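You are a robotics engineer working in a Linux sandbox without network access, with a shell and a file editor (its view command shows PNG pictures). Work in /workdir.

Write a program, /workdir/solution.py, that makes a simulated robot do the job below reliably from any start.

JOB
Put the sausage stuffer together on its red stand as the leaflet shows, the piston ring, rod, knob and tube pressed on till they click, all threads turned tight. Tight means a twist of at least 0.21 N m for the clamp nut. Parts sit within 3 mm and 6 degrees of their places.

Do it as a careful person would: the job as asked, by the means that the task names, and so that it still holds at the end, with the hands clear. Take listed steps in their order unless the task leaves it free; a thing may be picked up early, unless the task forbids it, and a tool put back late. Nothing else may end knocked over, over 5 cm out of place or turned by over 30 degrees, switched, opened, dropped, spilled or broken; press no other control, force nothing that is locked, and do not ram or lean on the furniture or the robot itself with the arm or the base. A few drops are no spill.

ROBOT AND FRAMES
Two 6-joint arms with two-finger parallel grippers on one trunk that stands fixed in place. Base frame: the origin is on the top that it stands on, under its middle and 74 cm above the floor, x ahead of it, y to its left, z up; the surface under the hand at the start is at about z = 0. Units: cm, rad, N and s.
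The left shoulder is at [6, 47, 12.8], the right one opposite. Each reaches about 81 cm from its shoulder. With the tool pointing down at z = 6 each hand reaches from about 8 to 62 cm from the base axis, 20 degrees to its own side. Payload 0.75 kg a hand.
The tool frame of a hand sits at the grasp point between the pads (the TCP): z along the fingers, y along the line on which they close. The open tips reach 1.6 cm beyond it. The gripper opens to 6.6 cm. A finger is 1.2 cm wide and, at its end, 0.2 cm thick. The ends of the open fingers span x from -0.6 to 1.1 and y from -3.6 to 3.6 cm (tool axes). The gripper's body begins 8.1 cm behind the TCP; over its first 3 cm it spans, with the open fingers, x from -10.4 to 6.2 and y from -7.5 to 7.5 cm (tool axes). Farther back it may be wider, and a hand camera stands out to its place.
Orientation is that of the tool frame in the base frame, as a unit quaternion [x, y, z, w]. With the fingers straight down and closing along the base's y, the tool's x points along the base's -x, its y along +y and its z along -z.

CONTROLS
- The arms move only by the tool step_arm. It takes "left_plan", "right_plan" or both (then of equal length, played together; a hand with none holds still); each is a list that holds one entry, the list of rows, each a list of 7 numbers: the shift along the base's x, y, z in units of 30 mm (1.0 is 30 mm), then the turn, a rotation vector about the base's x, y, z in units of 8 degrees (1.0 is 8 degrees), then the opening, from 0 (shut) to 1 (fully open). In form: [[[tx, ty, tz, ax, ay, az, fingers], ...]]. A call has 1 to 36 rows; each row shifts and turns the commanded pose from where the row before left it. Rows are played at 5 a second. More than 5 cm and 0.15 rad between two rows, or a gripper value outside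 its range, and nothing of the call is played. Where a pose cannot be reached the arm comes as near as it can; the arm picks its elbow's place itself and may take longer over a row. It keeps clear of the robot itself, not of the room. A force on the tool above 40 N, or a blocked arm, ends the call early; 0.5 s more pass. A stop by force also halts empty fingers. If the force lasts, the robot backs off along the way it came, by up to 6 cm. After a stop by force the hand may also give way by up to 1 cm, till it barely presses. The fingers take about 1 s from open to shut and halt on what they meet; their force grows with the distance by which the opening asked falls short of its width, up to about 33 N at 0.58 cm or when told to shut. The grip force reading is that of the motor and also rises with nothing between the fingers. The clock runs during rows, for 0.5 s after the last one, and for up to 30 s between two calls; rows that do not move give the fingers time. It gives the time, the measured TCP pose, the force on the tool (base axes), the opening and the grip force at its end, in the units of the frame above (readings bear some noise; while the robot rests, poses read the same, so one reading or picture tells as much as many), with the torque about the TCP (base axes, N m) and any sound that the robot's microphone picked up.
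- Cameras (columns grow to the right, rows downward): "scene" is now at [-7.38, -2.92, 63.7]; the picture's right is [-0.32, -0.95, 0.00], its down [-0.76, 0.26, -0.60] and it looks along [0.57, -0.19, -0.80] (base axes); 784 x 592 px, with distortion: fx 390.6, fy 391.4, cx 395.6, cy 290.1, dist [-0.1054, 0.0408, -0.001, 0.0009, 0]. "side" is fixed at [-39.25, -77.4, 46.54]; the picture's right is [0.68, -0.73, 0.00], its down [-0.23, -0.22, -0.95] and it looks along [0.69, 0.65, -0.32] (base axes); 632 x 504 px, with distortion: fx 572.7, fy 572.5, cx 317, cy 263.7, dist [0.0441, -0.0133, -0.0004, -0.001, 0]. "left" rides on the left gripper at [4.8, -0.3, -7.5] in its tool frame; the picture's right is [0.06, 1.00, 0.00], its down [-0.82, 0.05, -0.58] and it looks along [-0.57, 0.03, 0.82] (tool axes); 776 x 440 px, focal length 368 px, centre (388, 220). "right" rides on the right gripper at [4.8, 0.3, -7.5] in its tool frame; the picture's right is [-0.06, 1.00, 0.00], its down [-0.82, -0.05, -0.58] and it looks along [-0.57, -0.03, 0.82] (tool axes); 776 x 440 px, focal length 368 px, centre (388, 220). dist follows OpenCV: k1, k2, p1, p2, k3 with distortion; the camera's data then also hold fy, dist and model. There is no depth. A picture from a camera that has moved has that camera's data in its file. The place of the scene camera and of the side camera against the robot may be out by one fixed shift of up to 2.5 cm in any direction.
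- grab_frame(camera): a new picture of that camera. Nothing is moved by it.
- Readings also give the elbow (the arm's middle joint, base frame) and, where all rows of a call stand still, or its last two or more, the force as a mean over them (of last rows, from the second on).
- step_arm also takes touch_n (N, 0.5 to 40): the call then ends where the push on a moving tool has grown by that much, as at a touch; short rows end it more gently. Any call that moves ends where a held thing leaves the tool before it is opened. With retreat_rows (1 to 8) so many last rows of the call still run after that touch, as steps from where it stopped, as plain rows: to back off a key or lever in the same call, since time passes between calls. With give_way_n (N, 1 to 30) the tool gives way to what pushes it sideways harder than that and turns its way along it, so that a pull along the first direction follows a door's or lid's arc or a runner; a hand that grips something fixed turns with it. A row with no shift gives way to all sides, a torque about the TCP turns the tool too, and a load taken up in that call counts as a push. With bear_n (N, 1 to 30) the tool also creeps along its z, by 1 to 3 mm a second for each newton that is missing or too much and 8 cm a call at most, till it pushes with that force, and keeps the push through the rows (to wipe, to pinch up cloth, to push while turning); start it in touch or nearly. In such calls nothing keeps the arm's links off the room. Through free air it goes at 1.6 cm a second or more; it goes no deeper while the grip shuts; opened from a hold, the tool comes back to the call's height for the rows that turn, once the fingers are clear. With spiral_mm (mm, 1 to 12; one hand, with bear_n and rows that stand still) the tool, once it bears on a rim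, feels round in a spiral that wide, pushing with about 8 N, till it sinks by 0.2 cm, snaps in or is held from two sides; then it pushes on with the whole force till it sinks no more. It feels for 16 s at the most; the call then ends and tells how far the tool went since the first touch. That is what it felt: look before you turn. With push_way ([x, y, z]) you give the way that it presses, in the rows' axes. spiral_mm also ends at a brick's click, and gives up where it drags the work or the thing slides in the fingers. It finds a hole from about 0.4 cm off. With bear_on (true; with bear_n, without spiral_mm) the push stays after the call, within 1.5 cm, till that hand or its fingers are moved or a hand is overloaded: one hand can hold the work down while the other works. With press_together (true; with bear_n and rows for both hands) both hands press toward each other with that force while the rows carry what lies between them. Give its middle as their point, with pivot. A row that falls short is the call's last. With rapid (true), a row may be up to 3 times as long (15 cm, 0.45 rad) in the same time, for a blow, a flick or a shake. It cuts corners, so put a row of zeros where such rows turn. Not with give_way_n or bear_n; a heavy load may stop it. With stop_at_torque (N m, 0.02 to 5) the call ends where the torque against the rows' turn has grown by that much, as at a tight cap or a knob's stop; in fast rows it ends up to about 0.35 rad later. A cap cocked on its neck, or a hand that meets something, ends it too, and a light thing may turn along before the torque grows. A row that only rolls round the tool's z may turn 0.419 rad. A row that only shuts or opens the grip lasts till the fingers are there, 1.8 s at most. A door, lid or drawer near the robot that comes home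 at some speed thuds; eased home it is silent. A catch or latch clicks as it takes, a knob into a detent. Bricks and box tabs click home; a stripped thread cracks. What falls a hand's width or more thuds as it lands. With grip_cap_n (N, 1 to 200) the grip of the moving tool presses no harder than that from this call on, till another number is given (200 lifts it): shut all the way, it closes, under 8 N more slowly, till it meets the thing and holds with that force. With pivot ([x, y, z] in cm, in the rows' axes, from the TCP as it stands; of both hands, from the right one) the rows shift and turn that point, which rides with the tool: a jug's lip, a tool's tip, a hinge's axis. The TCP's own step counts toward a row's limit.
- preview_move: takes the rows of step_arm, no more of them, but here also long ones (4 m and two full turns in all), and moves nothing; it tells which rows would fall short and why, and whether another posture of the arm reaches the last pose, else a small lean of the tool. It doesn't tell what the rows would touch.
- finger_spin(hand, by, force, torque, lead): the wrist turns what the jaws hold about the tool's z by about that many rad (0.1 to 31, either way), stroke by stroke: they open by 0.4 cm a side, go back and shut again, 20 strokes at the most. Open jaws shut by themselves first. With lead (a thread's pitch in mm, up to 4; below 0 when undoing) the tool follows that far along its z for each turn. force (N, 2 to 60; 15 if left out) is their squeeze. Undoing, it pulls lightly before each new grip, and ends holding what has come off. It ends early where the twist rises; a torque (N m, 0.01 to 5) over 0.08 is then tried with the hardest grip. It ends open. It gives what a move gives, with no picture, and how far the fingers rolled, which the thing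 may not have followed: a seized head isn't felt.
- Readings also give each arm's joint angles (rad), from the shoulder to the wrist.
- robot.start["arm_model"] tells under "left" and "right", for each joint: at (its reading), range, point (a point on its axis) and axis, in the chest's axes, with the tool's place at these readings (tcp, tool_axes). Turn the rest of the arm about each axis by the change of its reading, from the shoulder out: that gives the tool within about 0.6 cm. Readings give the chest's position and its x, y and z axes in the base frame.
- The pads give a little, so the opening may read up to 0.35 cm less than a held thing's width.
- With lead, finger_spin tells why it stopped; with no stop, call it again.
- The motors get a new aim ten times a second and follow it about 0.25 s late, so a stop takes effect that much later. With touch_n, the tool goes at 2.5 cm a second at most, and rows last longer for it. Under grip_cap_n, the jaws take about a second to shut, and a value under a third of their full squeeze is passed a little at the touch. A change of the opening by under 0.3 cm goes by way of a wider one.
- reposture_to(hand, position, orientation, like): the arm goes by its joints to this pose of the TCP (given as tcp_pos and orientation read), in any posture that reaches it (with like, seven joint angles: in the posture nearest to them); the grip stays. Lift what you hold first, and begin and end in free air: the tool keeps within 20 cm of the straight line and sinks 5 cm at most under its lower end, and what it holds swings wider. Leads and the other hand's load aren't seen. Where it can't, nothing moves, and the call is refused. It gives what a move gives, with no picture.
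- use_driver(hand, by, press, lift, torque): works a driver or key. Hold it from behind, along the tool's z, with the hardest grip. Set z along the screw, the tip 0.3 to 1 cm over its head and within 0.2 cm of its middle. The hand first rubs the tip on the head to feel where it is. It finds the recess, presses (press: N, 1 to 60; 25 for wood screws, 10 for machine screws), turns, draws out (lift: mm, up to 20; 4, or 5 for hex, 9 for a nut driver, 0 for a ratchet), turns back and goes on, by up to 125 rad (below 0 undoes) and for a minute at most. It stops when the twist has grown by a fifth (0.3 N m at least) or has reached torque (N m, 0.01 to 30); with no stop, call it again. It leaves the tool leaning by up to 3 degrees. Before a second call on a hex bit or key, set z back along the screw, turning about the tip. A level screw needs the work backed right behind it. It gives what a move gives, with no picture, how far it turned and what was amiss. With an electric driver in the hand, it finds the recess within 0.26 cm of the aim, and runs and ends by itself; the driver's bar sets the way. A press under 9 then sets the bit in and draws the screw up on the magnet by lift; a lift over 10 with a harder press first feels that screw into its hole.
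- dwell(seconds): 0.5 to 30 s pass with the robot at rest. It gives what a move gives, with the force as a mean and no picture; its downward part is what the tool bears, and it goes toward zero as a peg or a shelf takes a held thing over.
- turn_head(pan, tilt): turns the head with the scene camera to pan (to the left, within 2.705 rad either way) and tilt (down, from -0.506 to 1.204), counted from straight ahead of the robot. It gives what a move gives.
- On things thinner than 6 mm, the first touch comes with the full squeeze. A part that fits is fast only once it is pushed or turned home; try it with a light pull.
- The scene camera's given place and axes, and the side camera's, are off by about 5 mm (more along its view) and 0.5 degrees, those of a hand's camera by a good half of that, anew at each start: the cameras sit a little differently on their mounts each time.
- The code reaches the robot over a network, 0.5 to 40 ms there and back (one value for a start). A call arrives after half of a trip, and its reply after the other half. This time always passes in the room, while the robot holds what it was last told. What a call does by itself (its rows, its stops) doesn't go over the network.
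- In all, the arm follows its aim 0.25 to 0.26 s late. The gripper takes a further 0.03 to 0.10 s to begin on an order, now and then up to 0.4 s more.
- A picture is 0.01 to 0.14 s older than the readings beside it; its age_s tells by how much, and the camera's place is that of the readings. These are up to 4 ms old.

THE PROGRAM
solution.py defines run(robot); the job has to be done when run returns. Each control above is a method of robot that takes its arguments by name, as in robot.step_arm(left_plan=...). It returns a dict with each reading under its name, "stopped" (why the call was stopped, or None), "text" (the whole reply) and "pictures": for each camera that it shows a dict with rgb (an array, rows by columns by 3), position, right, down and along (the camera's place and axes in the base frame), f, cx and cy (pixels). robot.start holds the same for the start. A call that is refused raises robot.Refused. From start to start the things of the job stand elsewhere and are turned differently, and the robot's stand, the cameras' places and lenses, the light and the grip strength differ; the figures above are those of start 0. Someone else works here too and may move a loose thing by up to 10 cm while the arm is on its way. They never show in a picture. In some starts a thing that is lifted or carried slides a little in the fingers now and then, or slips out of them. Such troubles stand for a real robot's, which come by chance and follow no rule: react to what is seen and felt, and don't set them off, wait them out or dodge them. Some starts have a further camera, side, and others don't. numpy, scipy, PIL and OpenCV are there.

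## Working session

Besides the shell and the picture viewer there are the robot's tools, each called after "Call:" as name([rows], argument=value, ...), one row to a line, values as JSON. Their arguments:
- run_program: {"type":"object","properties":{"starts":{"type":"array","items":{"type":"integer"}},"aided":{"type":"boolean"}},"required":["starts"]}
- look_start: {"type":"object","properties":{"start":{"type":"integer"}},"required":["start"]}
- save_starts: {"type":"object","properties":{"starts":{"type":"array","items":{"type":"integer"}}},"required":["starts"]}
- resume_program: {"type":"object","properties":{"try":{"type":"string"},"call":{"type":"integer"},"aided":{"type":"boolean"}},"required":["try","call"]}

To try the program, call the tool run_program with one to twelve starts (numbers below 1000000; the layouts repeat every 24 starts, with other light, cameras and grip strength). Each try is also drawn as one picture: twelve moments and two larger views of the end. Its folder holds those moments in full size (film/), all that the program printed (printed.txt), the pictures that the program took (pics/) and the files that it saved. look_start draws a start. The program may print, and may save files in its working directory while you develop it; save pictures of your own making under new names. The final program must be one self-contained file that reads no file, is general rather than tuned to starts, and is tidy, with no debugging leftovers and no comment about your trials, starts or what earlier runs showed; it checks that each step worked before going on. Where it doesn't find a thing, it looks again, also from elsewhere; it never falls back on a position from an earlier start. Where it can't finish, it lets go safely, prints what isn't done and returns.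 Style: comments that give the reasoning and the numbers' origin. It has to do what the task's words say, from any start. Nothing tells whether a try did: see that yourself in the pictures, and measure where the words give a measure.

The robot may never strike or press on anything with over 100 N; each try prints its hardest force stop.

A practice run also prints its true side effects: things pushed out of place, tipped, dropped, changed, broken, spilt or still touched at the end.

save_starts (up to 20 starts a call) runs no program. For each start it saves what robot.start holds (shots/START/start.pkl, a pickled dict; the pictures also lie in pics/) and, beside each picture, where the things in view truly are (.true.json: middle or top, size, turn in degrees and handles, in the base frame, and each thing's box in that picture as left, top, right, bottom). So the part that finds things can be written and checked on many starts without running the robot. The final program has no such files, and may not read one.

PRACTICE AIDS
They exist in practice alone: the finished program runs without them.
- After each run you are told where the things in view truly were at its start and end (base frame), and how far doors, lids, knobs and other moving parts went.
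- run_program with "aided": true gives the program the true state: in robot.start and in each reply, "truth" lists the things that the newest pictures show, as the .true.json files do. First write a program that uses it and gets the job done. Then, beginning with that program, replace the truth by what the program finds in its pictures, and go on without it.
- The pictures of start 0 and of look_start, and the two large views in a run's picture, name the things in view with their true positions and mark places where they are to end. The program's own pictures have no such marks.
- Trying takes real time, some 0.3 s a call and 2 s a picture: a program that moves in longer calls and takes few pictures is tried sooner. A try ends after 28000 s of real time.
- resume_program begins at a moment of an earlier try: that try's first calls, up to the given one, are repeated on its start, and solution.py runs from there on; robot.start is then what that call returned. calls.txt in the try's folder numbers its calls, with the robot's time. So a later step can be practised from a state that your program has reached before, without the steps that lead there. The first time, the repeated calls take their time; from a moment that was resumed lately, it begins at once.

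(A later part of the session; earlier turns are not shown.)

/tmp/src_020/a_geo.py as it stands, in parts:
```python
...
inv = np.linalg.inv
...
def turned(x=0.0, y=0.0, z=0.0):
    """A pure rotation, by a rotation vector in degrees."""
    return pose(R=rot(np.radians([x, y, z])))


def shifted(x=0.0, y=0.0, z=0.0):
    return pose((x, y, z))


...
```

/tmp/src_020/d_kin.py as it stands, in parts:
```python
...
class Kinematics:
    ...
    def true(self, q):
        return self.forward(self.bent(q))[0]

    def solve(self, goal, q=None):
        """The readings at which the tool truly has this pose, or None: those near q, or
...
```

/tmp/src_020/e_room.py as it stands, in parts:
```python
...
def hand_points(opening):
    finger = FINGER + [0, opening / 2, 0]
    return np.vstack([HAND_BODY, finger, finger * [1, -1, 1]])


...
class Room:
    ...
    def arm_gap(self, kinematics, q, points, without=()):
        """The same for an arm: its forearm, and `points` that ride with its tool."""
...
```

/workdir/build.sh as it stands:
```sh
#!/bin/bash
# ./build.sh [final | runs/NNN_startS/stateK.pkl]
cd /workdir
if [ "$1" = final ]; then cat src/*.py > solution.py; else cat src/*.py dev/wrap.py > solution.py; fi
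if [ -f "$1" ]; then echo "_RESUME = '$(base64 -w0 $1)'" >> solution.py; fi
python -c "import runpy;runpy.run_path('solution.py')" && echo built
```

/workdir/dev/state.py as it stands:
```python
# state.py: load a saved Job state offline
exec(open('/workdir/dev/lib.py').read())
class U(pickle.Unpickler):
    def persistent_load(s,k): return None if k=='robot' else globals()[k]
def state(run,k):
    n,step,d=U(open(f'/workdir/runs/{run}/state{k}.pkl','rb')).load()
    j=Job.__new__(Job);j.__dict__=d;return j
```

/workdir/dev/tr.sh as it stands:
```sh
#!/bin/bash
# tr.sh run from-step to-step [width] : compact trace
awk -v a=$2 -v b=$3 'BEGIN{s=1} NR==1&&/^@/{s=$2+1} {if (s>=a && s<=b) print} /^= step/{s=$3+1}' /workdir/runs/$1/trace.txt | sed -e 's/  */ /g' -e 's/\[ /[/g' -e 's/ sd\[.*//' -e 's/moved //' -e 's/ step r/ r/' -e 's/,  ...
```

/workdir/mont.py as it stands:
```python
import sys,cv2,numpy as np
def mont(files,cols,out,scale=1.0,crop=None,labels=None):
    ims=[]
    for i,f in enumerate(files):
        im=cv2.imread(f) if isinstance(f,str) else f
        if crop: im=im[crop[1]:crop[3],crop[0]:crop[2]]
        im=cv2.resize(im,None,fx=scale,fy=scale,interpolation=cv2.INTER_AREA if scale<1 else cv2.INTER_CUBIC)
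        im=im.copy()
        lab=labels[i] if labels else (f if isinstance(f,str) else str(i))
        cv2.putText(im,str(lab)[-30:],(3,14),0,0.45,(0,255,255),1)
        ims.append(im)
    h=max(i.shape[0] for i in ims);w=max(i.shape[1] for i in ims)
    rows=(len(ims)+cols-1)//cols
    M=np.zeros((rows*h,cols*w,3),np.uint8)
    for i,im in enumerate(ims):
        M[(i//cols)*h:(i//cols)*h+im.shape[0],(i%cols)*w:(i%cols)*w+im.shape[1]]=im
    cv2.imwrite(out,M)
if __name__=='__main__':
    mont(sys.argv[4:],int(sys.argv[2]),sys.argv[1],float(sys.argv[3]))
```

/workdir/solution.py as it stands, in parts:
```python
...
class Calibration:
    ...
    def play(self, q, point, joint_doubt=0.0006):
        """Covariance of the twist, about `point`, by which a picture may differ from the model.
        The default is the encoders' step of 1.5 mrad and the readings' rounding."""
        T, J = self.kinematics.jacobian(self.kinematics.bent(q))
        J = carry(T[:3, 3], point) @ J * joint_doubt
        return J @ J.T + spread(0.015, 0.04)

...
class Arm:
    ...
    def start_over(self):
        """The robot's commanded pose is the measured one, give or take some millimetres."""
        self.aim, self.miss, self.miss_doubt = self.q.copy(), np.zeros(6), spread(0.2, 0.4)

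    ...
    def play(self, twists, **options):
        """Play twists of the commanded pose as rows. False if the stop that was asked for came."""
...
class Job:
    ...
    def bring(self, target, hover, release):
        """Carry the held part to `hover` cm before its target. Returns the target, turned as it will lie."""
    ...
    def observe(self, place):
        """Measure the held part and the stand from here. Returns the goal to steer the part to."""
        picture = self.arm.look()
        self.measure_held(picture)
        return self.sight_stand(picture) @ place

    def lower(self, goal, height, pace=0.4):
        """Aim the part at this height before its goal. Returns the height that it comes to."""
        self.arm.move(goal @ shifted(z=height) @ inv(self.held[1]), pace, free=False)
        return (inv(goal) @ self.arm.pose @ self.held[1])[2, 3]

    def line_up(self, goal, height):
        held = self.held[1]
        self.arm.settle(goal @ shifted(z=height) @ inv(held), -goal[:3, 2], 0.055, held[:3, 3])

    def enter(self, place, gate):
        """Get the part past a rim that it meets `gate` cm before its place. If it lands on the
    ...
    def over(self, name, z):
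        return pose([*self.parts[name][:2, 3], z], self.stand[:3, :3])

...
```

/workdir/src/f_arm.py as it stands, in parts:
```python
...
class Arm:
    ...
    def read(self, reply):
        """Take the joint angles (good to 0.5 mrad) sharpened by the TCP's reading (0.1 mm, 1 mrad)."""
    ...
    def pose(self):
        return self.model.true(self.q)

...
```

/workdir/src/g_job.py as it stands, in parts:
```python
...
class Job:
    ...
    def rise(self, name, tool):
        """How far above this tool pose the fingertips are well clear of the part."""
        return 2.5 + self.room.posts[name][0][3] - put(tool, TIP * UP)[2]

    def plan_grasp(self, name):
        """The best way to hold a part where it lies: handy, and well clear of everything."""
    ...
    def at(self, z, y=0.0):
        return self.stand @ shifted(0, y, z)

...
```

```bash
cd /workdir; cat dev/fits.py; cat dev/lib.py | head -40; cat runs/021_start101/printed.txt | tail -40 | cut -c1-400
```

```text
# fits.py RUN NAME [who] [box] [scale] [cols]: draw logged fits
exec(open('/workdir/dev/lib.py').read())
def load(run):
    D=pickle.load(open('/workdir/runs/'+run+'/log.pkl','rb'));return {e['n']:e for e in D['log']},D['fits']
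def picture_of(L,f):
    d=list(L[f['n']]['pics'].values())[0];d=dict(d,rgb=cv2.imdecode(d['rgb'],1))
    p=Picture(d,f['camera'],f['mount'] if 'dist' not in d or d['dist'] is None else None,f['width']);p.table=f['table'];return p
def others_of(f): return [(SOLIDS[n],T) for n,T in f['others'] if n]
if __name__=='__main__':
    a=sys.argv+[None]*5;ims=[]
    for run in a[1].split(','):
        L,F=load(run)
        for f in F:
            if f['name'] in a[2].split(',') and f['n'] and (a[3] in (None,'all') or f['who'] in a[3].split(',') or str(f['n']) in a[3].split(',')):
                p=picture_of(L,f);im=drawn(p,[(SOLIDS[f['name']],f['T'])],int(a[5] or 1),box=int(a[4]) if a[4] and a[4]!='0' else None,others=others_of(f))
                cv2.putText(im,f"{run[4:]} #{f['n']} {f['who']} {f['share']:.2f}",(3,14),0,.45,(0,255,0));ims.append(im)
    c=int(a[6] or 2);ims+=[ims[0]*0]*(-len(ims)%c)
    cv2.imwrite('/workdir/v/a.png',np.vstack([np.hstack(ims[i:i+c]) for i in range(0,len(ims),c)]))
import glob,pickle,sys,os
sys.path.insert(0,'/workdir')
from mont import mont
for _f in sorted(glob.glob('/workdir/src/*.py')): exec(compile(open(_f).read(),_f,'exec'))
from scipy.spatial.transform import Rotation as Ro
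np.set_printoptions(precision=2,suppress=True,linewidth=200)
def drawn(pic,bodies,s=1,gamma=.6,box=None,others=(),mask=False):
    im=(255*(pic.rgb[...,::-1]/255.)**gamma).astype(np.uint8)
    if mask: im[...,0][pic.open==0]=160
    im=cv2.resize(im,None,fx=s,fy=s,interpolation=cv2.INTER_CUBIC);U=[]
    for k,(so,T) in enumerate(bodies):
        P,n=pic.outline(so,T,[b for j,b in enumerate(bodies) if j!=k]+list(others));u=pic.project(P);U.append(u)
        for v in u: cv2.circle(im,tuple(np.round((v+.5)*s-.5).astype(int)),1 if s>2 else 0,((255,255,0),(0,255,255),(255,0,255))[k%3],-1)
    if box is not None:
        if np.isscalar(box): c=pic.project(bodies[0][1][:3,3]) if not len(U[0]) else (U[0].min(0)+U[0].max(0))/2;box=(int(c[0]),int(c[1]),box,box)
        im=cv2.getRectSubPix(im,(2*box[2]*s,2*box[3]*s),(box[0]*s-.5,box[1]*s-.5))
    return im
NAMES={'base seal':'seal','stuffer barrel':'barrel','piston':'piston','yoke bar':'yoke','guide bush':'bush','piston ring':'ring','push rod':'rod','clamp nut':'nut','palm knob':'knob','stuffing tube':'tube'}
def true_pose(t):
    if t['name']=='stuffing tube': return shifted(*t['centre'])@turned(z=t['yaw']-90)@turned(y=t['tilt'])@shifted(z=-5)
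    return shifted(*t['centre'][:2],t['foot_top_z'][0])@turned(z=t['yaw'])
def true_bodies(truth): return [(NAMES[t['name']],true_pose(t)) for t in truth if t['name'] in NAMES]
bush: the bush can't be reached
bush: the bush can't be reached
bush: the bush can't be reached
bush: the bush can't be reached
bush: the bush can't be reached
Traceback (most recent call last):
```

```bash
cd /workdir; python dev/fits.py 021_start101,021_start102,021_start104 barrel confirm 0 1 2; python -c "
import cv2;a=cv2.imread('v/a.png');print(a.shape)"
```

```text
(1320, 1552, 3)
```

View /workdir/v/a.png

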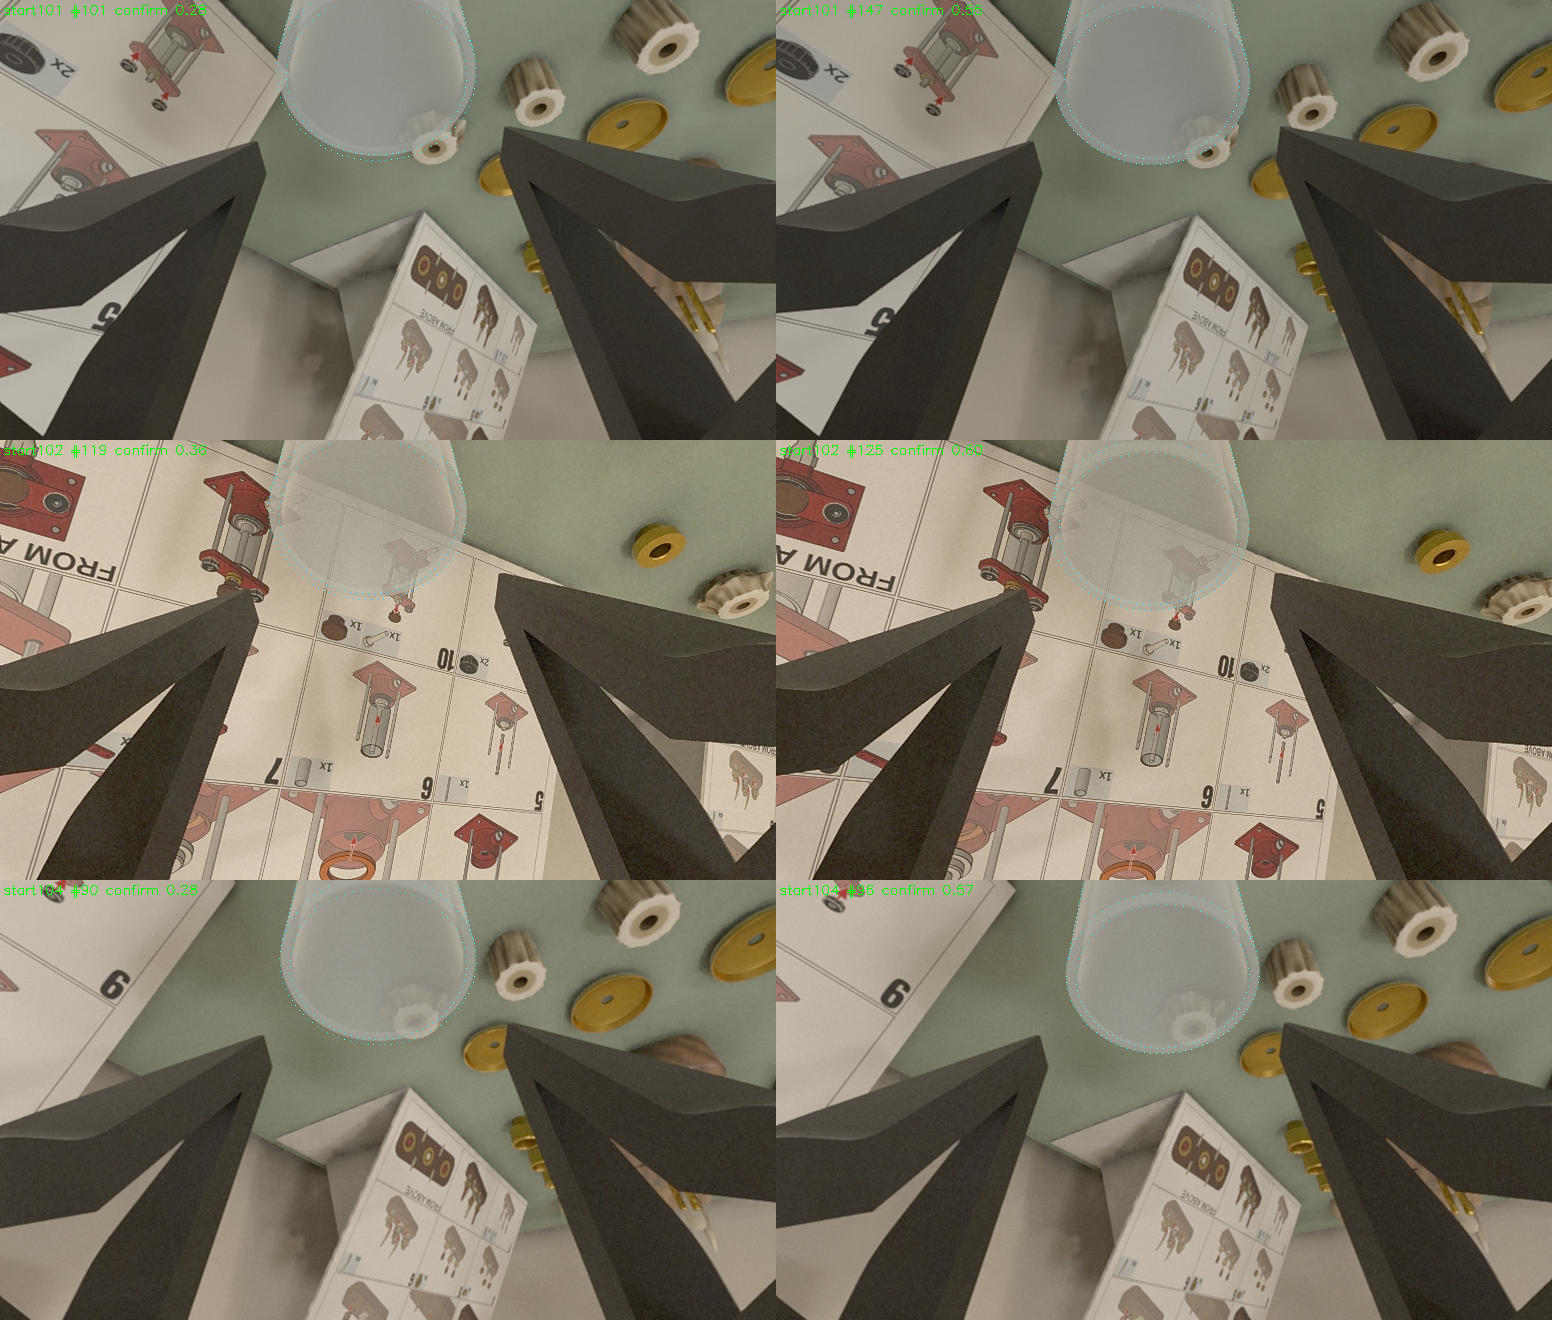

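```bash
cd /workdir; echo == 101; dev/tr.sh 021_start101 8 8 200 | grep -v -e measure_held -e "fit loose" -e sight_stand | tail -48 | head -36; echo == 102; dev/tr.sh 021_start102 9 9 200 | head -12; grep -A1 "^stand" runs/021_start102/trace.txt | cut -c1-600
```

```text
== 101
 #234 t342.4 r1 p[31.08 -15.6 22.0] F[12.1 13.3 5.3] Mz0.04 q6 0.052 w2.81 g21.9 
 settled [0.3 0.29 0.27]
 #235 t343.7 r4 p[30.93 -15.71 21.49] F[10.0 11.4 11.1] Mz-0.01 q6 0.045 w2.81 g22.7 
 lower to 0.29: 1.05 aside(base) [-0.68 -0.52 0. ]
 #236 t344.9 r3 p[31.07 -15.65 22.31] F[-10.1 -12.2 -7.8] Mz0.01 q6 0.052 w2.81 g21.9 
 lower to 2.14: 1.87 aside(base) [0.14 -0.16 0. ]
 #237 pic truth [(bush [-0.02 -0.15 20.6] 4 -101.0) (believed [-0.01 -0.07 20.47])]
 fit firm bush share 0.98 mm[0.02 0.19 0.16] deg[0.65 -0.12 0.07] at[0.01 -0.05 19.46] axis[-0.5 -0.21]
 #238 t345.8 r1 p[31.19 -15.64 21.98] F[-8.4 -9.4 -3.7] Mz-0.04 q6 0.049 w2.81 g22.5 
 #239 t347.2 r4 p[31.31 -15.69 21.9] F[12.4 13.7 5.7] Mz-0.03 q6 0.045 w2.81 g22.1 
 #240 t348.5 r4 p[31.24 -15.79 22.01] F[12.2 13.8 4.4] Mz0.0 q6 0.042 w2.81 g21.9 
 #241 t349.8 r4 p[31.15 -15.78 21.98] F[11.4 12.8 4.5] Mz0.0 q6 0.042 w2.81 g21.7 
 #242 t351.2 r4 p[31.18 -15.71 22.02] F[11.7 14.4 5.8] Mz0.02 q6 0.045 w2.81 g21.8 
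 settled [0.15 -0.34 0.48]
 #243 t352.5 r4 p[31.07 -15.81 21.51] F[9.9 12.1 9.7] Mz0.03 q6 0.044 w2.81 g21.9 
 lower to 0.29: 1.08 aside(base) [-0.26 -1.06 0. ]
 #244 t353.8 r3 p[31.16 -15.69 22.5] F[-10.2 -11.8 -7.8] Mz-0.01 q6 0.047 w2.81 g22.2 
 lower to 2.14: 2.07 aside(base) [0.09 0.15 -0. ]
 #245 pic truth [(bush [0.08 -0.15 20.8] 4 -100.0) (believed [0.08 -0.09 20.67])]
 fit firm bush share 0.90 mm[-0.05 0.21 0.22] deg[0.72 0.05 0.1 ] at[0.07 -0.1 19.68] axis[0.36 0.36]
 #246 t354.8 r1 p[31.13 -15.47 22.11] F[11.8 13.5 4.9] Mz0.02 q6 0.056 w2.81 g22.0 
 #247 t356.1 r4 p[31.12 -15.53 22.01] F[11.6 11.5 3.4] Mz-0.02 q6 0.052 w2.81 g22.1 
 settled [-0.21 0.46 0.53]
 #248 t357.5 r4 p[31.08 -15.51 20.74] F[11.4 14.7 4.8] Mz0.0 q6 0.049 w2.81 g21.9 
 lower to 0.29: 0.31 aside(base) [-0.45 0.46 0. ]
 #249 t358.4 r2 p[31.03 -15.53 20.65] F[9.4 13.0 8.8] Mz-0.06 q6 0.045 w2.81 g22.0 
 lower to -0.30: 0.23 aside(base) [-0.7 0.66 0. ]
> let_go [4 5]
 #250 t359.4 r2 p[31.14 -15.61 20.69] F[5.5 4.4 3.3] Mz0.04 q6 0.044 w4.0 g0.0 
bush: a pose is out of reach
> pick [bush]
bush: the bush cant be reached
> pick [bush]
bush: the bush cant be reached
> pick [bush]
bush: the bush cant be reached
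== 102
> pick [nut 1]
nut 1: there is no clear way for the arm
> pick [nut 1]
nut 1: there is no clear way for the arm
> pick [nut 1]
nut 1: there is no clear way for the arm
> pick [nut 1]
nut 1: there is no clear way for the arm
> pick [nut 1]
nut 1: there is no clear way for the arm
> pick [nut 1]
nut 1: there is no clear way for the arm
stand [ 35.53 -15.22] 0.8640389703407088 cal [  8.    -0.2   17.33  16.01   2.43  10.88   0.     1.6  -12.55  -5.3    7.17  -0.01] foot 52.2 clutter 719
{'barrel': [46.2, -16.3, 0.0], 'yoke': [25.8, -8.8, -0.0], 'tube': [48.6, -23.9, 1.7], 'seal': [19.0, -39.8, 1.6], 'ring': [28.4, -40.1, 1.5], 'rod': [35.9, -40.5, 0.8], 'piston': [10.7, -14.6, 0.0], 'knob': [38.4, -2.4, 0.0], 'bush': [45.8, 6.0, 0.1], 'nut 1': [27.7, 2.1, 0.1], 'nut 2': [30.3, -27.0, -0.1]}
```

```bash
cd /workdir; echo == 106; dev/tr.sh 021_start106 3 3 200 | grep -v -e measure_held -e "fit loose" -e sight_stand | head -16;  grep -A1 "^stand" runs/021_start106/trace.txt | cut -c1-600; echo == 109; grep -A1 "^stand" runs/021_start109/trace.txt | cut -c1-600; dev/tr.sh 021_start109 4 4 200 | head -24; echo == 105;  dev/tr.sh 021_start105 2 2 220 | grep -v -e measure_held -e "fit loose" -e sight_stand | head -24
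```

```text
== 106
> pick [piston]
 #43 t77.8 r31 p[47.16 3.74 7.93] F[4.7 3.2 4.4] Mz0.17 q6 2.21 w4.21 g0.1 
 #44 pic truth [(piston [10.98 25.35 1.7] 0 31.0)]
 fit confirm piston share 0.90 mm[-1.93 -1.67 -1.35] deg[0.05 0.09 0.02] at[10.84 20.32 -0.07] axis[0.07 -0.08]
 #45 t78.8 r2 p[46.85 3.61 5.66] F[3.9 4.1 5.3] Mz0.16 q6 2.157 w4.21 g0.1 
 settled [-0.67 -0.24 0.56]
 #46 t80.1 r4 p[46.94 3.64 3.76] F[3.7 3.9 4.6] Mz0.19 q6 2.131 w4.21 g0.0 
 #47 t81.0 r2 p[46.96 3.61 3.54] F[0.8 1.5 0.6] Mz-0.17 q6 2.131 w2.09 g23.5 
 #48 t82.3 r4 p[46.97 3.61 6.4] F[-1.0 -1.5 -7.2] Mz-0.15 q6 2.169 w2.09 g23.0 
> bring [4 3.4]
 #49 pic truth [(piston [10.98 25.35 4.6] 0 31.0) (believed [10.9 20.35 4.49])]
 fit firm piston share 0.78 mm[0.02 0.2 -0.78] deg[0.25 0.25 -0.05] at[10.9 20.37 2.71] axis[0.18 -0.43]
piston: there is no clear way for the arm
> lay_down []
piston: there is no clear way for the arm
> lay_down []
stand [ 36.72 -16.36] -0.8855940769576754 cal [-16.13   5.12  -2.9   -9.77  -2.43 -40.51   0.     1.01  -1.3  -14.19   1.93   0.01] foot 53.4 clutter 735
{'barrel': [38.6, 4.0, 0.2], 'yoke': [27.6, -32.0, -0.1], 'tube': [49.1, -21.4, 1.6], 'seal': [31.4, -44.3, 1.5], 'ring': [40.6, -43.8, 1.6], 'rod': [48.1, -43.5, 0.9], 'piston': [48.1, 4.0, 0.1], 'knob': [13.4, -0.4, 0.1], 'bush': [21.0, -20.6, -0.1], 'nut 1': [31.3, -6.5, -0.1], 'nut 2': [19.5, -12.9, -0.0]}
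== 109
stand [ 36.23 -16.66] -0.9025668624173728 cal [  1.82   2.45  -2.91 -65.41  11.65 -43.7    0.     0.68   2.18   8.6   -4.54  -0.07] foot 53.0 clutter 721
{'barrel': [36.1, -2.0, 0.1], 'yoke': [27.0, -30.3, -0.0], 'tube': [44.6, -25.2, 1.6], 'seal': [29.9, -42.2, 1.6], 'ring': [38.9, -44.6, 1.7], 'piston': [22.0, 3.3, -0.0], 'knob': [26.4, -22.6, -0.1], 'bush': [47.5, -11.8, -0.2], 'nut 1': [16.0, -20.3, -0.1], 'nut 2': [24.7, -8.4, -0.0]}
> pick [ring]
 #57 t95.7 r20 p[39.28 -43.65 6.76] F[1.8 -0.3 5.5] Mz0.04 q6 0.11 w6.55 g0.0 
 #58 pic truth [(ring [3.08 -22.95 2.1] 0 75.0)]
 fit confirm ring share 0.87 mm[-1.13 0.74 -0.7 ] deg[-0.09 0.05 -0.03] at[2.98 -27.86 1.63] axis[0.05 0.1 ]
 #59 t96.8 r2 p[39.63 -43.61 4.88] F[1.3 -1.8 10.3] Mz0.0 q6 0.117 w6.55 g0.0 
 #60 t98.2 r4 p[39.62 -43.51 4.85] F[3.8 2.1 10.2] Mz0.05 q6 0.113 w6.55 g0.0 
 #61 t99.5 r4 p[39.58 -43.41 4.79] F[4.0 0.7 11.9] Mz0.1 q6 0.12 w6.55 g0.0 
 #62 t100.8 r4 p[39.54 -43.45 4.79] F[8.3 1.7 12.9] Mz0.06 q6 0.127 w6.55 g0.2 
 #63 t102.1 r4 p[39.52 -43.52 4.79] F[7.5 2.0 15.1] Mz0.1 q6 0.119 w6.55 g0.0 
 #64 t103.5 r4 p[39.32 -43.54 4.89] F[0.0 0.6 14.9] Mz0.1 q6 0.126 w6.55 g0.1 
 settled [0.34 0.07 3.03]
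 #65 t104.4 r2 p[39.85 -43.57 4.71] F[1.5 0.6 21.2] Mz0.1 q6 0.122 w6.55 g0.0 
 #66 t105.8 r2 p[39.87 -43.62 4.73] F[1.9 -0.6 4.8] Mz0.0 q6 0.12 w0.0 g25.6 
 #67 t106.7 r2 p[39.87 -43.65 4.74] F[-1.6 -0.6 3.1] Mz-0.01 q6 0.124 w5.59 g1.4 
ring: the ring could not be gripped
> pick [ring]
> hunt [ring]
 #68 t109.0 r8 p[31.31 -43.3 19.47] F[2.2 -0.9 -7.3] Mz-0.01 q6 0.065 w6.55 g0.1 
 #69 pic truth [(ring [3.08 -22.95 2.1] 0 75.0)]
 hunt []
 #70 t112.0 r12 p[36.43 -50.29 19.91] F[-8.8 2.5 -4.3] Mz0.02 q6 -1.393 w6.55 g0.1 
 #71 pic truth [(ring [3.08 -22.95 2.1] 0 75.0)]
 hunt [(np.float64(0.75) array([38.7  -44.67 1.6 ])) (np.float64(0.35) array([38.91 -44.58 0.7 ]))]
 #72 t115.6 r13 p[39.06 -43.79 6.37] F[1.6 0.2 5.4] Mz0.11 q6 0.105 w6.55 g0.0 
== 105
> pick [seal]
 #21 t39.3 r10 p[9.73 -33.86 6.28] F[4.4 7.4 1.7] Mz0.08 q6 -0.084 w6.61 g0.1 
 #22 pic truth [(seal [-20.72 -17.75 2.0] 0 88.0)]
 fit confirm seal share 0.87 mm[2.81 0.24 1.79] deg[0.3 -0.26 0.03] at[-20.54 -17.87 1.68] axis[-0.19 -0.19]
 #23 t40.3 r2 p[9.79 -33.78 4.48] F[-0.9 1.0 6.6] Mz0.04 q6 -0.08 w6.61 g0.0 
 settled [-0.2 -0.95 0.62]
 #24 t41.3 r2 p[9.81 -33.8 3.47] F[-1.0 0.6 12.8] Mz0.0 q6 -0.084 w6.61 g0.1 
 #25 t42.7 r2 p[9.8 -33.78 3.47] F[1.7 4.2 0.1] Mz-0.02 q6 -0.086 w5.85 g24.9 
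 #26 t44.1 r4 p[9.76 -33.75 5.89] F[-0.8 0.4 -9.2] Mz0.02 q6 -0.079 w5.85 g24.8 
> bring [4.5 6.6]
 #27 pic truth [(seal [-20.72 -17.75 4.4] 0 88.0) (believed [-20.53 -17.86 4.33])]
 fit firm seal share 0.78 mm[-0.21 0.08 0.12] deg[0.88 -0.64 -0.04] at[-20.55 -17.85 4.09] axis[-1.13 -1.27]
 #28 t49.8 r22 p[31.05 -15.71 11.69] F[2.6 1.6 19.5] Mz0.07 q6 -0.326 w5.85 g25.4 
 #29 pic truth [(seal [0.18 0.25 10.3] 0 82.0) (believed [0.26 0.21 10.27])]
 fit firm seal share 0.79 mm[-0.21 0.1 0.16] deg[0.78 -0.63 -0.04] at[0.26 0.22 10.02] axis[-0.72 -0.95]
 #30 t51.4 r3 p[31.28 -15.41 11.48] F[-3.6 -5.2 -2.6] Mz-0.01 q6 -0.326 w5.85 g24.4 | stopped in row 3 : the force on the tool passed its limit at 46 N (the readings are from after the stop)
seal: the arm ran into something
> lay_down []
> bring [4.5 6.6]
 #31 pic truth [(seal [0.48 0.55 10.1] 3 82.0) (believed [0.5 0.57 10.07])]
 fit firm seal share 0.79 mm[-0.21 0.1 0.16] deg[0.75 -0.65 -0.05] at[0.51 0.58 9.83] axis[-2.27 -3.19]
 #32 t56.9 r22 p[31.02 -15.83 11.71] F[1.4 2.9 5.0] Mz0.05 q6 -0.328 w5.85 g25.1 
 #33 pic truth [(seal [0.18 0.05 10.3] 0 82.0) (believed [0.23 0.08 10.29])]
 fit firm seal share 0.80 mm[-0.21 0.11 0.16] deg[0.74 -0.63 -0.03] at[0.23 0.08 10.04] axis[-0.69 -0.66]
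```

```bash
cd /workdir; cat > dev/t9.py <<'E'
exec(open('/workdir/dev/state.py').read())
import time
j=state('021_start102',8);a=j.arm
print({k:T[:3,3].round(1).tolist() for k,T in j.parts.items()}, a.pose[:3,3], a.q)
held,(z,w,o)=j.plan_grasp('nut 1');tool=j.parts['nut 1']@inv(held);print(tool.round(2),j.rise('nut 1',tool))
pts=hand_points(o)
for q0 in a.q, a.model.solve(shifted(z=j.rise('nut 1',tool))@tool):
    T=a.model.true(q0);q=q0
    for k in range(10):
        q=a.model.solve(shifted(z=3*k)@T,q)
        if q is None: print('none',k);break
        t=time.time();g=j.room.arm_gap(a.model,q,pts,['clutter']);print(k,q,round(g,2),round(time.time()-t,4))
j=state('021_start105',1);a=j.arm
held,(z,w,o)=j.plan_grasp('seal');pts=hand_points(6.6)
for turn in range(0,360,10):
    goal=j.at(4.6+1.75)@turned(z=turn);q=a.model.solve(goal@inv(held))
    if q is not None: print(turn,round(q[5],2),[round(j.room.arm_gap(a.model,a.model.solve(shifted(z=d)@goal@inv(held),q),pts[pts[:,2]<-2],['clutter']),2) for d in (-1.75,0,2,4,6)])
E
python dev/t9.py
```

```text
{'tube': [48.6, -23.9, 1.7], 'knob': [38.4, -2.4, 0.0], 'nut 1': [27.7, 2.1, 0.1], 'nut 2': [30.3, -27.0, -0.1], 'seal': [35.6, -15.3, 4.5], 'piston': [35.6, -15.2, 5.1], 'ring': [35.6, -15.2, 6.0], 'barrel': [35.5, -15.3, 5.2], 'yoke': [35.5, -15.3, 17.8], 'bush': [35.6, -15.4, 17.8], 'rod': [35.5, -15.3, 7.0]} [ 35.21 -14.67  25.54] [ 1.01  0.5   0.85 -0.49  2.08 -1.11]
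[[-0.5  -0.87  0.   27.71]
 [-0.87  0.5  -0.    2.09]
 [ 0.   -0.   -1.    2.36]
 [ 0.    0.    0.    1.  ]] 3.4508591630665606
0 [ 1.01  0.5   0.85 -0.49  2.08 -1.11] 2.03 0.0008
none 1
0 [ 1.15  0.71  1.05 -0.02  1.38  0.1 ] 2.5 0.0006
1 [ 1.15  0.69  0.98 -0.02  1.46  0.1 ] 4.29 0.0006
2 [ 1.15  0.68  0.9  -0.02  1.56  0.1 ] 4.29 0.0005
3 [ 1.15  0.69  0.78 -0.02  1.66  0.1 ] 4.29 0.0005
4 [ 1.15  0.72  0.62 -0.02  1.79  0.1 ] 5.0 0.0005
none 5
0 -0.4 [np.float64(-0.2), np.float64(-0.2), np.float64(-0.2), np.float64(-0.2), np.float64(0.55)]
10 -0.56 [np.float64(-0.19), np.float64(-0.19), np.float64(-0.19), np.float64(-0.19), np.float64(0.62)]
20 -0.72 [np.float64(-0.19), np.float64(-0.19), np.float64(-0.19), np.float64(-0.19), np.float64(0.62)]
30 -0.89 [np.float64(-0.2), np.float64(-0.2), np.float64(-0.2), np.float64(-0.2), np.float64(0.55)]
40 -1.05 [np.float64(0.11), np.float64(0.11), np.float64(0.11), np.float64(0.69), np.float64(0.72)]
50 -1.22 [np.float64(0.02), np.float64(0.02), np.float64(0.02), np.float64(0.49), np.float64(0.61)]
60 -1.39 [np.float64(-0.18), np.float64(-0.18), np.float64(-0.18), np.float64(-0.05), np.float64(-0.05)]
70 -1.56 [np.float64(0.02), np.float64(0.02), np.float64(0.02), np.float64(0.02), np.float64(0.09)]
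80 -1.73 [np.float64(-0.26), np.float64(-0.26), np.float64(-0.26), np.float64(-0.26), np.float64(-0.26)]
90 -1.91 [np.float64(-0.29), np.float64(-0.29), np.float64(-0.29), np.float64(-0.29), np.float64(0.02)]
100 -2.09 [np.float64(-0.18), np.float64(-0.18), np.float64(-0.18), np.float64(-0.18), np.float64(-0.18)]
110 -2.28 [np.float64(-0.18), np.float64(-0.18), np.float64(-0.18), np.float64(-0.18), np.float64(-0.18)]
120 -2.46 [np.float64(-0.29), np.float64(-0.29), np.float64(-0.29), np.float64(-0.29), np.float64(0.02)]
130 -2.65 [np.float64(-0.26), np.float64(-0.26), np.float64(-0.26), np.float64(-0.26), np.float64(-0.26)]
140 -2.85 [np.float64(0.02), np.float64(0.02), np.float64(0.02), np.float64(0.02), np.float64(0.09)]
170 2.86 [np.float64(0.11), np.float64(0.11), np.float64(0.11), np.float64(0.69), np.float64(0.72)]
180 2.67 [np.float64(-0.2), np.float64(-0.2), np.float64(-0.2), np.float64(-0.2), np.float64(0.55)]
190 2.48 [np.float64(-0.19), np.float64(-0.19), np.float64(-0.19), np.float64(-0.19), np.float64(0.62)]
200 2.29 [np.float64(-0.19), np.float64(-0.19), np.float64(-0.19), np.float64(-0.19), np.float64(0.62)]
210 2.1 [np.float64(-0.2), np.float64(-0.2), np.float64(-0.2), np.float64(-0.2), np.float64(0.55)]
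220 1.92 [np.float64(0.11), np.float64(0.11), np.float64(0.11), np.float64(0.69), np.float64(0.72)]
230 1.74 [np.float64(0.02), np.float64(0.02), np.float64(0.02), np.float64(0.49), np.float64(0.61)]
240 1.57 [np.float64(-0.18), np.float64(-0.18), np.float64(-0.18), np.float64(-0.05), np.float64(-0.05)]
250 1.4 [np.float64(0.02), np.float64(0.02), np.float64(0.02), np.float64(0.02), np.float64(0.09)]
260 1.23 [np.float64(-0.26), np.float64(-0.26), np.float64(-0.26), np.float64(-0.26), np.float64(-0.26)]
270 1.06 [np.float64(-0.29), np.float64(-0.29), np.float64(-0.29), np.float64(-0.29), np.float64(0.02)]
280 0.89 [np.float64(-0.18), np.float64(-0.18), np.float64(-0.18), np.float64(-0.18), np.float64(-0.18)]
290 0.73 [np.float64(-0.18), np.float64(-0.18), np.float64(-0.18), np.float64(-0.18), np.float64(-0.18)]
300 0.57 [np.float64(-0.29), np.float64(-0.29), np.float64(-0.29), np.float64(-0.29), np.float64(0.02)]
310 0.4 [np.float64(-0.26), np.float64(-0.26), np.float64(-0.26), np.float64(-0.26), np.float64(-0.26)]
320 0.24 [np.float64(0.02), np.float64(0.02), np.float64(0.02), np.float64(0.02), np.float64(0.09)]
330 0.08 [np.float64(-0.18), np.float64(-0.18), np.float64(-0.18), np.float64(-0.05), np.float64(-0.05)]
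340 -0.08 [np.float64(0.02), np.float64(0.02), np.float64(0.02), np.float64(0.49), np.float64(0.61)]
350 -0.24 [np.float64(0.11), np.float64(0.11), np.float64(0.11), np.float64(0.69), np.float64(0.72)]
```

```bash
cd /workdir; for s in 108 111 100 103; do echo == $s; dev/tr.sh 021_start$s 7 7 190 | grep -v -e measure_held -e "fit loose" -e sight_stand | tail -14 | head -12 | sed -e 's/ q6.*g[0-9.]* //'; done
```

```text
== 108
 settled [-0.38 0.23 -0.25]
 #195 t286.2 r4 p[35.49 -20.71 22.2] F[12.9 10.9 4.6] Mz-0.01
 lower to 2.31: 2.42 aside(base) [0.09 -0.14 0. ]
 #196 t288.1 r7 p[35.43 -20.63 20.73] F[3.5 3.4 25.4] Mz0.07
 lower to -0.30: 0.95 aside(base) [-0.25 0.94 -0. ]
> let_go [5 6]
 #197 t289.0 r2 p[35.43 -20.61 20.33] F[-3.3 -3.5 -8.0] Mz0.0
 #198 t291.0 r7 p[35.29 -20.75 26.46] F[-11.7 -8.7 -8.8] Mz-0.04
 #199 pic truth [(yoke [-0.02 0.05 19.4] 0 -90.0)]
> check [yoke]
 fit check yoke share 0.34 mm[-0.33 2.97 0.79] deg[0.13 0.05 0.86] at[-0.01 0.25 17.65] axis[0.07 -0.08]
> check [rod]
== 111
 settled [-0.22 -0.04 -0.42]
 #122 t185.4 r4 p[30.94 -15.78 21.45] F[0.7 1.1 3.8] Mz0.02
 lower to 2.31: 2.18 aside(base) [-0.48 -0.06 0. ]
 #123 t187.3 r7 p[30.92 -15.83 20.54] F[2.3 2.8 30.4] Mz0.13
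 lower to -0.30: 1.28 aside(base) [-0.33 -0.04 0. ]
> let_go [5 6]
 #124 t188.2 r2 p[30.93 -15.79 19.91] F[-0.6 1.2 -6.5] Mz0.01
 #125 t190.2 r7 p[30.93 -15.78 26.08] F[-8.4 -8.7 -7.1] Mz-0.02
 #126 pic truth [(yoke [-0.12 0.05 19.4] 1 90.0)]
> check [yoke]
 fit check yoke share 0.25 mm[0.4 3.39 0.77] deg[0.2 -0.1 -0.88] at[0.02 0.33 17.65] axis[-0.08 -0.16]
> check [rod]
== 100
 settled [-0.1 -0.22 1.61]
 #146 t214.7 r4 p[35.77 -20.55 21.76] F[2.5 2.0 4.3] Mz0.0
 lower to 2.31: 2.20 aside(base) [-0.65 -0.43 0. ]
 #147 t216.6 r7 p[35.78 -20.55 19.61] F[5.6 4.5 18.4] Mz-0.01
 lower to -0.30: 0.04 aside(base) [-0.45 -0.39 0. ]
> let_go [5 6]
 #148 t217.6 r2 p[35.74 -20.61 19.49] F[-3.3 -2.8 -5.6] Mz-0.03
 #149 t219.5 r7 p[35.78 -20.53 25.78] F[-10.1 -8.6 -8.1] Mz-0.07
 #150 pic truth [(yoke [-0.02 0.05 18.2] 0 -90.0)]
> check [yoke]
 fit check yoke share 0.94 mm[-0.69 -0.08 0.94] deg[-0.12 -0. 0.21] at[-0.05 -0.04 17.68] axis[0. 0.13]
> check [rod]
== 103
 settled [-0.2 -0.11 -0.53]
 #137 t198.2 r3 p[30.82 -15.59 21.98] F[10.0 10.6 4.1] Mz-0.05
 lower to 2.31: 2.40 aside(base) [-0.24 -0.09 0. ]
 #138 t200.1 r7 p[30.79 -15.6 19.59] F[3.4 4.0 17.6] Mz-0.01
 lower to -0.30: 0.02 aside(base) [-0.72 -0.31 0. ]
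> let_go [5 6]
 #139 t201.0 r2 p[30.71 -15.64 19.48] F[-0.5 -0.9 -4.5] Mz-0.02
 #140 t202.9 r7 p[30.57 -15.79 25.67] F[-8.7 -9.5 -8.1] Mz0.03
 #141 pic truth [(yoke [-0.12 0.05 18.2] 0 -90.0)]
> check [yoke]
 fit check yoke share 0.91 mm[-0.92 -0.35 1.32] deg[-0.07 -0.02 0.02] at[-0.1 -0.04 17.68] axis[0.03 0.11]
> check [rod]
```

```bash
cd /workdir; cat > dev/gates.py <<'E'
import sys,re,glob
for run in sorted(glob.glob('/workdir/runs/'+sys.argv[1]+'*')):
    out=[];cur=None;n=0
    for l in open(run+'/trace.txt'):
        m=re.match(r"> pick \['(.*)'\]",l)
        if m: cur=m.group(1)
        m=re.match(r"> enter \[(.*)\]",l)
        if m: gate=float(m.group(1).split(',')[0]);out.append([cur,gate,0])
        m=re.match(r"\s+lower to (\S+):",l)
        if m and out and abs(float(m.group(1))-(gate-0.85))<0.011: out[-1][2]+=1
    print(run[-12:],' '.join(f"{c[:4]}:{n}" for c,g,n in out))
E
python dev/gates.py 02; dev/tr.sh 021_start101 8 8 190 | grep -v -e measure_held -e "fit loose" -e sight_stand | grep -e truth -e "lower to 0.29" -e "fit firm" | head -24
```

```text
s/020_start0 ring:0
s/020_start1 ring:0
s/020_start3 ring:0 rod:0 barr:0 yoke:0 bush:0 bush:0 nut :0 nut :0 knob:0
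s/020_start4 ring:0
s/020_start7 ring:0 rod:0 barr:0 yoke:0 bush:0 bush:0 nut :0 nut :0 knob:0
s/020_start9 ring:0
021_start100 ring:1 rod:1 barr:1 yoke:1 bush:1 bush:2 nut :1 nut :1 knob:1 tube:1
021_start101 ring:1 rod:1 barr:1 yoke:1 bush:1 bush:7
021_start102 ring:2 rod:1 barr:1 yoke:1 bush:1 bush:4
021_start103 ring:1 rod:1 barr:1 yoke:1 bush:1 bush:1 nut :2 nut :2 knob:1 tube:1
021_start104 ring:1 rod:1 barr:1 yoke:1 bush:1 bush:1 nut :1 nut :1 knob:1 tube:1
021_start105 ring:2
021_start106 
021_start107 ring:1
021_start108 ring:2 ring:1 rod:1 barr:1 yoke:1 bush:1 bush:14 bush:1 bush:14 nut :1 nut :2
021_start109 
021_start110 ring:1 rod:1 barr:1 yoke:1 bush:1 bush:5 nut :1 nut :1
021_start111 ring:1 rod:1 barr:1 yoke:1 bush:1 bush:14 bush:1 bush:14 bush:1 bush:14 bush:2 bush:9 nut :1 nut :1 knob:1 tube:1
 #201 pic truth [(bush [-3.32 10.95 1.0] 0 -76.0)]
 #206 pic truth [(bush [-3.22 10.95 3.7] 0 -75.0) (believed [-3.25 10.96 3.5])]
 fit firm bush share 0.93 mm[0.54 0.99 -0.24] deg[1.8 -0.93 -0.05] at[-3.19 11.06 2.47] axis[-1.19 -2.31]
 #208 pic truth [(bush [-0.02 0.15 25.0] 2 -105.0) (believed [0.04 0.09 24.84])]
 fit firm bush share 0.97 mm[1.03 0.65 -0.16] deg[1.37 -2.03 -0.05] at[0.05 0.1 23.85] axis[-0.38 -0.26]
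 #212 pic truth [(bush [0.08 -0.25 20.7] 2 -105.0) (believed [0.11 -0.25 20.61])]
 fit firm bush share 1.00 mm[0.98 0.81 -0.14] deg[2.01 -1.86 0.01] at[0.11 -0.23 19.61] axis[0.08 -0.61]
 lower to 0.29: 1.03 aside(base) [-0.7 -1.02 0.01]
 #220 pic truth [(bush [0.18 -0.15 20.7] 4 -102.0) (believed [0.16 -0.21 20.53])]
 fit firm bush share 1.00 mm[0.96 0.85 -0.11] deg[2.1 -1.71 0.07] at[0.16 -0.21 19.53] axis[0.1 0.36]
 lower to 0.29: 0.78 aside(base) [-0.24 0.08 0. ]
 #224 pic truth [(bush [0.08 -0.05 20.8] 5 -101.0) (believed [0.13 -0.0 20.48])]
 fit firm bush share 0.93 mm[-0.1 0.04 0.81] deg[-0.18 0.14 -0. ] at[0.11 -0.01 19.56] axis[0.53 0.62]
 lower to 0.29: 1.02 aside(base) [0.2 -0.31 -0. ]
 #228 pic truth [(bush [-0.02 -0.15 20.7] 4 -100.0) (believed [-0.01 -0.08 20.57])]
 fit firm bush share 0.95 mm[0.01 0.14 0.12] deg[0.48 -0.07 0.05] at[-0.01 -0.08 19.58] axis[-0.05 -0.05]
 lower to 0.29: 1.02 aside(base) [0.15 -0.07 -0. ]
 #233 pic truth [(bush [0.08 -0.05 20.6] 5 -100.0) (believed [0.15 0.0 20.49])]
 fit firm bush share 0.95 mm[-0.18 0. 0.2 ] deg[-0. 0.54 0.05] at[0.13 -0.02 19.5 ] axis[0.84 1.22]
 lower to 0.29: 1.05 aside(base) [-0.68 -0.52 0. ]
 #237 pic truth [(bush [-0.02 -0.15 20.6] 4 -101.0) (believed [-0.01 -0.07 20.47])]
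 fit firm bush share 0.98 mm[0.02 0.19 0.16] deg[0.65 -0.12 0.07] at[0.01 -0.05 19.46] axis[-0.5 -0.21]
 lower to 0.29: 1.08 aside(base) [-0.26 -1.06 0. ]
 #245 pic truth [(bush [0.08 -0.15 20.8] 4 -100.0) (believed [0.08 -0.09 20.67])]
```

```bash
cd /workdir; cat > dev/exp_spiral.py <<'E'

# experiment: built-in spiral at the bush's second gate and the yoke's second gate
def _try(self, place, gate, offsets):
    arm = self.arm
    for off in offsets:
        goal = self.observe(place) @ shifted(*off)
        self.line_up(goal, gate + 0.4)
        h = self.lower(goal, gate - 0.3)
        print("TRY", off, round(h, 2))
        t0 = arm.reply["t"]
        arm.play([np.zeros(6)] * 2, bear_n=8, spiral_mm=3, push_way=list(-goal[:3, 2]))
        H = inv(place) @ arm.pose @ self.held[1]
        print("AFTER", H[:3, 3], round(arm.reply["t"] - t0, 1), arm.force, arm.reply["stopped"], [l for l in arm.reply["text"].split("\n") if l.strip() and not l.startswith(_STD)])
        arm.start_over()
        self.lower(goal, gate + 1)
def _bush(self, name):
    place = self.bring(self.over("rod", 17.66), 6.2, 4)
    self.lower(self.enter(place, 4.2), 1.9)
    place = pose(self.over("yoke", 17.66)[:3, 3], place[:3, :3])
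    _try(self, place, 1.14, [(0.12, 0), (0, 0.12), (-0.15, 0), (0, -0.15), (0.1, 0.1), (-0.2, 0.1)])
    raise SystemError
Job.fit_bush = _bush
E
./build.sh runs/021_start101/state7.pkl; cat dev/exp_spiral.py >> solution.py; grep "= step 7" runs/021_start101/trace.txt
```

```text
built
= step 7 mount ('yoke',) done at call 199 cpu41
```

Call:
resume_program(try="021_start101", call=199, aided=true)

```text
start 101: the program ran to its end; ended at 492 s after 84 calls; force stops 0; side effects: stuffer bush is still touched; picture: runs/022_start101/film.png
truly, at the start (base frame, cm): base seal middle [20.5, -39.8, 2.0], turned 73.0 degrees; stuffer barrel middle [38.4, 4.1, 6.3], turned 70.0 degrees; piston middle [15.3, -7.2, 1.7], turned -50.0 degrees; yoke bar middle [15.4, -18.9, 0.6], turned 176.0 degrees; guide bush middle [27.6, -4.8, 1.0], turned -76.0 degrees; piston ring middle [29.4, -42.5, 2.1], turned 73.0 degrees; push rod middle [36.6, -44.8, 8.3], turned 73.0 degrees; clamp nut middle [37.4, -5.8, 0.8], turned 47.0 degrees; clamp nut middle [16.5, 0.5, 0.8], turned -117.0 degrees; palm knob middle [20.9, -26.7, 1.7], turned 124.0 degrees; stuffing tube middle [31.6, -28.4, 1.2], turned -88.0 degrees; leaflet middle [57.3, 46.7, 13.3], turned -90.0 degrees; candle cup middle [40.4, 39.2, 1.6], turned 90.0 degrees; parts rest middle [28.0, -42.1, 1.9], turned -17.0 degrees; walnut base middle [27.4, 46.7, 5.7], turned -90.0 degrees; candle middle [38.9, 72.0, 4.4], turned 90.0 degrees
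truly, at the end (base frame, cm): base seal middle [30.9, -15.8, 4.9], turned 106.0 degrees; stuffer barrel middle [30.9, -15.8, 11.4], turned 74.0 degrees; piston middle [30.9, -15.9, 6.8], turned -71.0 degrees; yoke bar middle [30.9, -15.8, 18.2], turned -90.0 degrees; guide bush middle [30.9, -15.8, 20.1], turned -100.0 degrees; piston ring middle [30.9, -15.9, 6.4], turned 101.0 degrees; push rod middle [30.9, -15.8, 14.4], turned 122.0 degrees; clamp nut middle [37.4, -5.8, 0.8], turned 47.0 degrees; clamp nut middle [16.5, 0.5, 0.8], turned -117.0 degrees; palm knob middle [20.9, -26.7, 1.7], turned 124.0 degrees; stuffing tube middle [31.6, -28.4, 1.2], turned -88.0 degrees; leaflet middle [56.9, -14.1, 13.3], turned -90.0 degrees; leaflet middle [57.3, 46.7, 13.3], turned -90.0 degrees; candle cup middle [40.4, 39.2, 1.6], turned 90.0 degrees; walnut base middle [27.4, 46.7, 5.7], turned -90.0 degrees; parts rest middle [28.0, -42.1, 1.9], turned -17.0 degrees
TRY (0.1, 0.1) 1.14
AFTER [0.   0.06 0.98] 17.3 [ 6.6 11.4 20.5] None ['the right tool went since the first touch: [-0.03, -0.07, -0.02]']
TRY (-0.2, 0.1) 1.17
AFTER [-0.21  0.02  1.04] 17.3 [ 7.4  8.3 22.7] None ['the right tool went since the first touch: [-0.06, -0.12, -0.02]']
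Traceback (most recent call last):
SystemError
```

```bash
cd /workdir; grep -e TRY -e AFTER -e "pic truth" -e "lower to" runs/022_start101/trace.txt | cut -c1-200 | tail -36
```

```text
  #201 pic truth [('bush', [-3.3, 10.98, 1.0], 0, -76.0)]
  #206 pic truth [('bush', [-3.2, 10.98, 3.7], 0, -75.0), ('believed', [-3.18, 10.94, 3.45])]
  #208 pic truth [('bush', [0.0, -0.02, 25.0], 2, -105.0), ('believed', [0.06, -0.09, 24.9])]
    lower to 3.35: 3.48 aside(base) [-0.2   0.37 -0.  ]
    lower to 1.90: 2.01 aside(base) [-0.42  0.13  0.  ]
  #217 pic truth [('bush', [0.0, -0.02, 20.7], 2, -104.0), ('believed', [-0.02, -0.09, 20.61])]
    lower to 0.84: 1.00 aside(base) [ 0.13  0.63 -0.  ]
TRY (0.12, 0) 1.0
AFTER [ 0.07  0.34 -0.03] 17.9 [ -3.5 -13.3  15. ] None ['the right tool went since the first touch: [0.1, 0.27, -0.02]']
    lower to 2.14: 1.23 aside(base) [-2.11  7.57 -0.01]
  #226 pic truth [('bush', [-0.2, 0.58, 20.0], 5, -99.0), ('believed', [-0.05, 0.64, 19.82])]
    lower to 0.84: 0.92 aside(base) [-0.16  0.02  0.  ]
TRY (0, 0.12) 0.92
AFTER [-0.    0.13 -0.03] 17.9 [-3.7 -3.5 13.2] None ['the right tool went since the first touch: [0.02, 0.0, -0.01]']
    lower to 2.14: 1.44 aside(base) [ 0.51  0.31 -0.  ]
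  #239 pic truth [('bush', [0.1, 0.08, 20.2], 4, -100.0), ('believed', [0.17, 0.07, 20.01])]
    lower to 0.84: 1.07 aside(base) [-0.06 -0.2   0.  ]
TRY (-0.15, 0) 1.07
AFTER [-0.2   0.14  0.22] 8.1 [-5.1 -7.3 -5.1] stopped in row 2 (right hand): it sank and bears again, or is held from two sides; the commanded pose is now the measured one ['the right tool went since
    lower to 2.14: 2.94 aside(base) [-0.26  0.51 -0.  ]
  #249 pic truth [('bush', [-0.2, 0.08, 22.4], 6, -99.0), ('believed', [-0.11, 0.05, 21.54])]
    lower to 0.84: 0.98 aside(base) [-0.77 -0.61  0.  ]
TRY (0, -0.15) 0.98
AFTER [-0.05 -0.18  0.66] 16.9 [ 0.7 -5.1 15.4] None ['the right tool went since the first touch: [0.0, 0.07, -0.14]']
    lower to 2.14: 1.43 aside(base) [-1.32  6.34 -0.01]
  #262 pic truth [('bush', [-0.2, 0.48, 20.5], 1, -99.0), ('believed', [-0.15, 0.43, 20.03])]
    lower to 0.84: 1.14 aside(base) [-0.6   0.03  0.  ]
TRY (0.1, 0.1) 1.14
AFTER [0.   0.06 0.98] 17.3 [ 6.6 11.4 20.5] None ['the right tool went since the first touch: [-0.03, -0.07, -0.02]']
    lower to 2.14: 1.49 aside(base) [ 2.36 -2.6  -0.  ]
  #273 pic truth [('bush', [0.4, -0.22, 20.2], 4, -100.0), ('believed', [0.43, -0.25, 20.06])]
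    lower to 0.84: 1.17 aside(base) [-0.    0.37 -0.  ]
TRY (-0.2, 0.1) 1.17
AFTER [-0.21  0.02  1.04] 17.3 [ 7.4  8.3 22.7] None ['the right tool went since the first touch: [-0.06, -0.12, -0.02]']
    lower to 2.14: 1.41 aside(base) [ 0.98 -1.53  0.  ]
```

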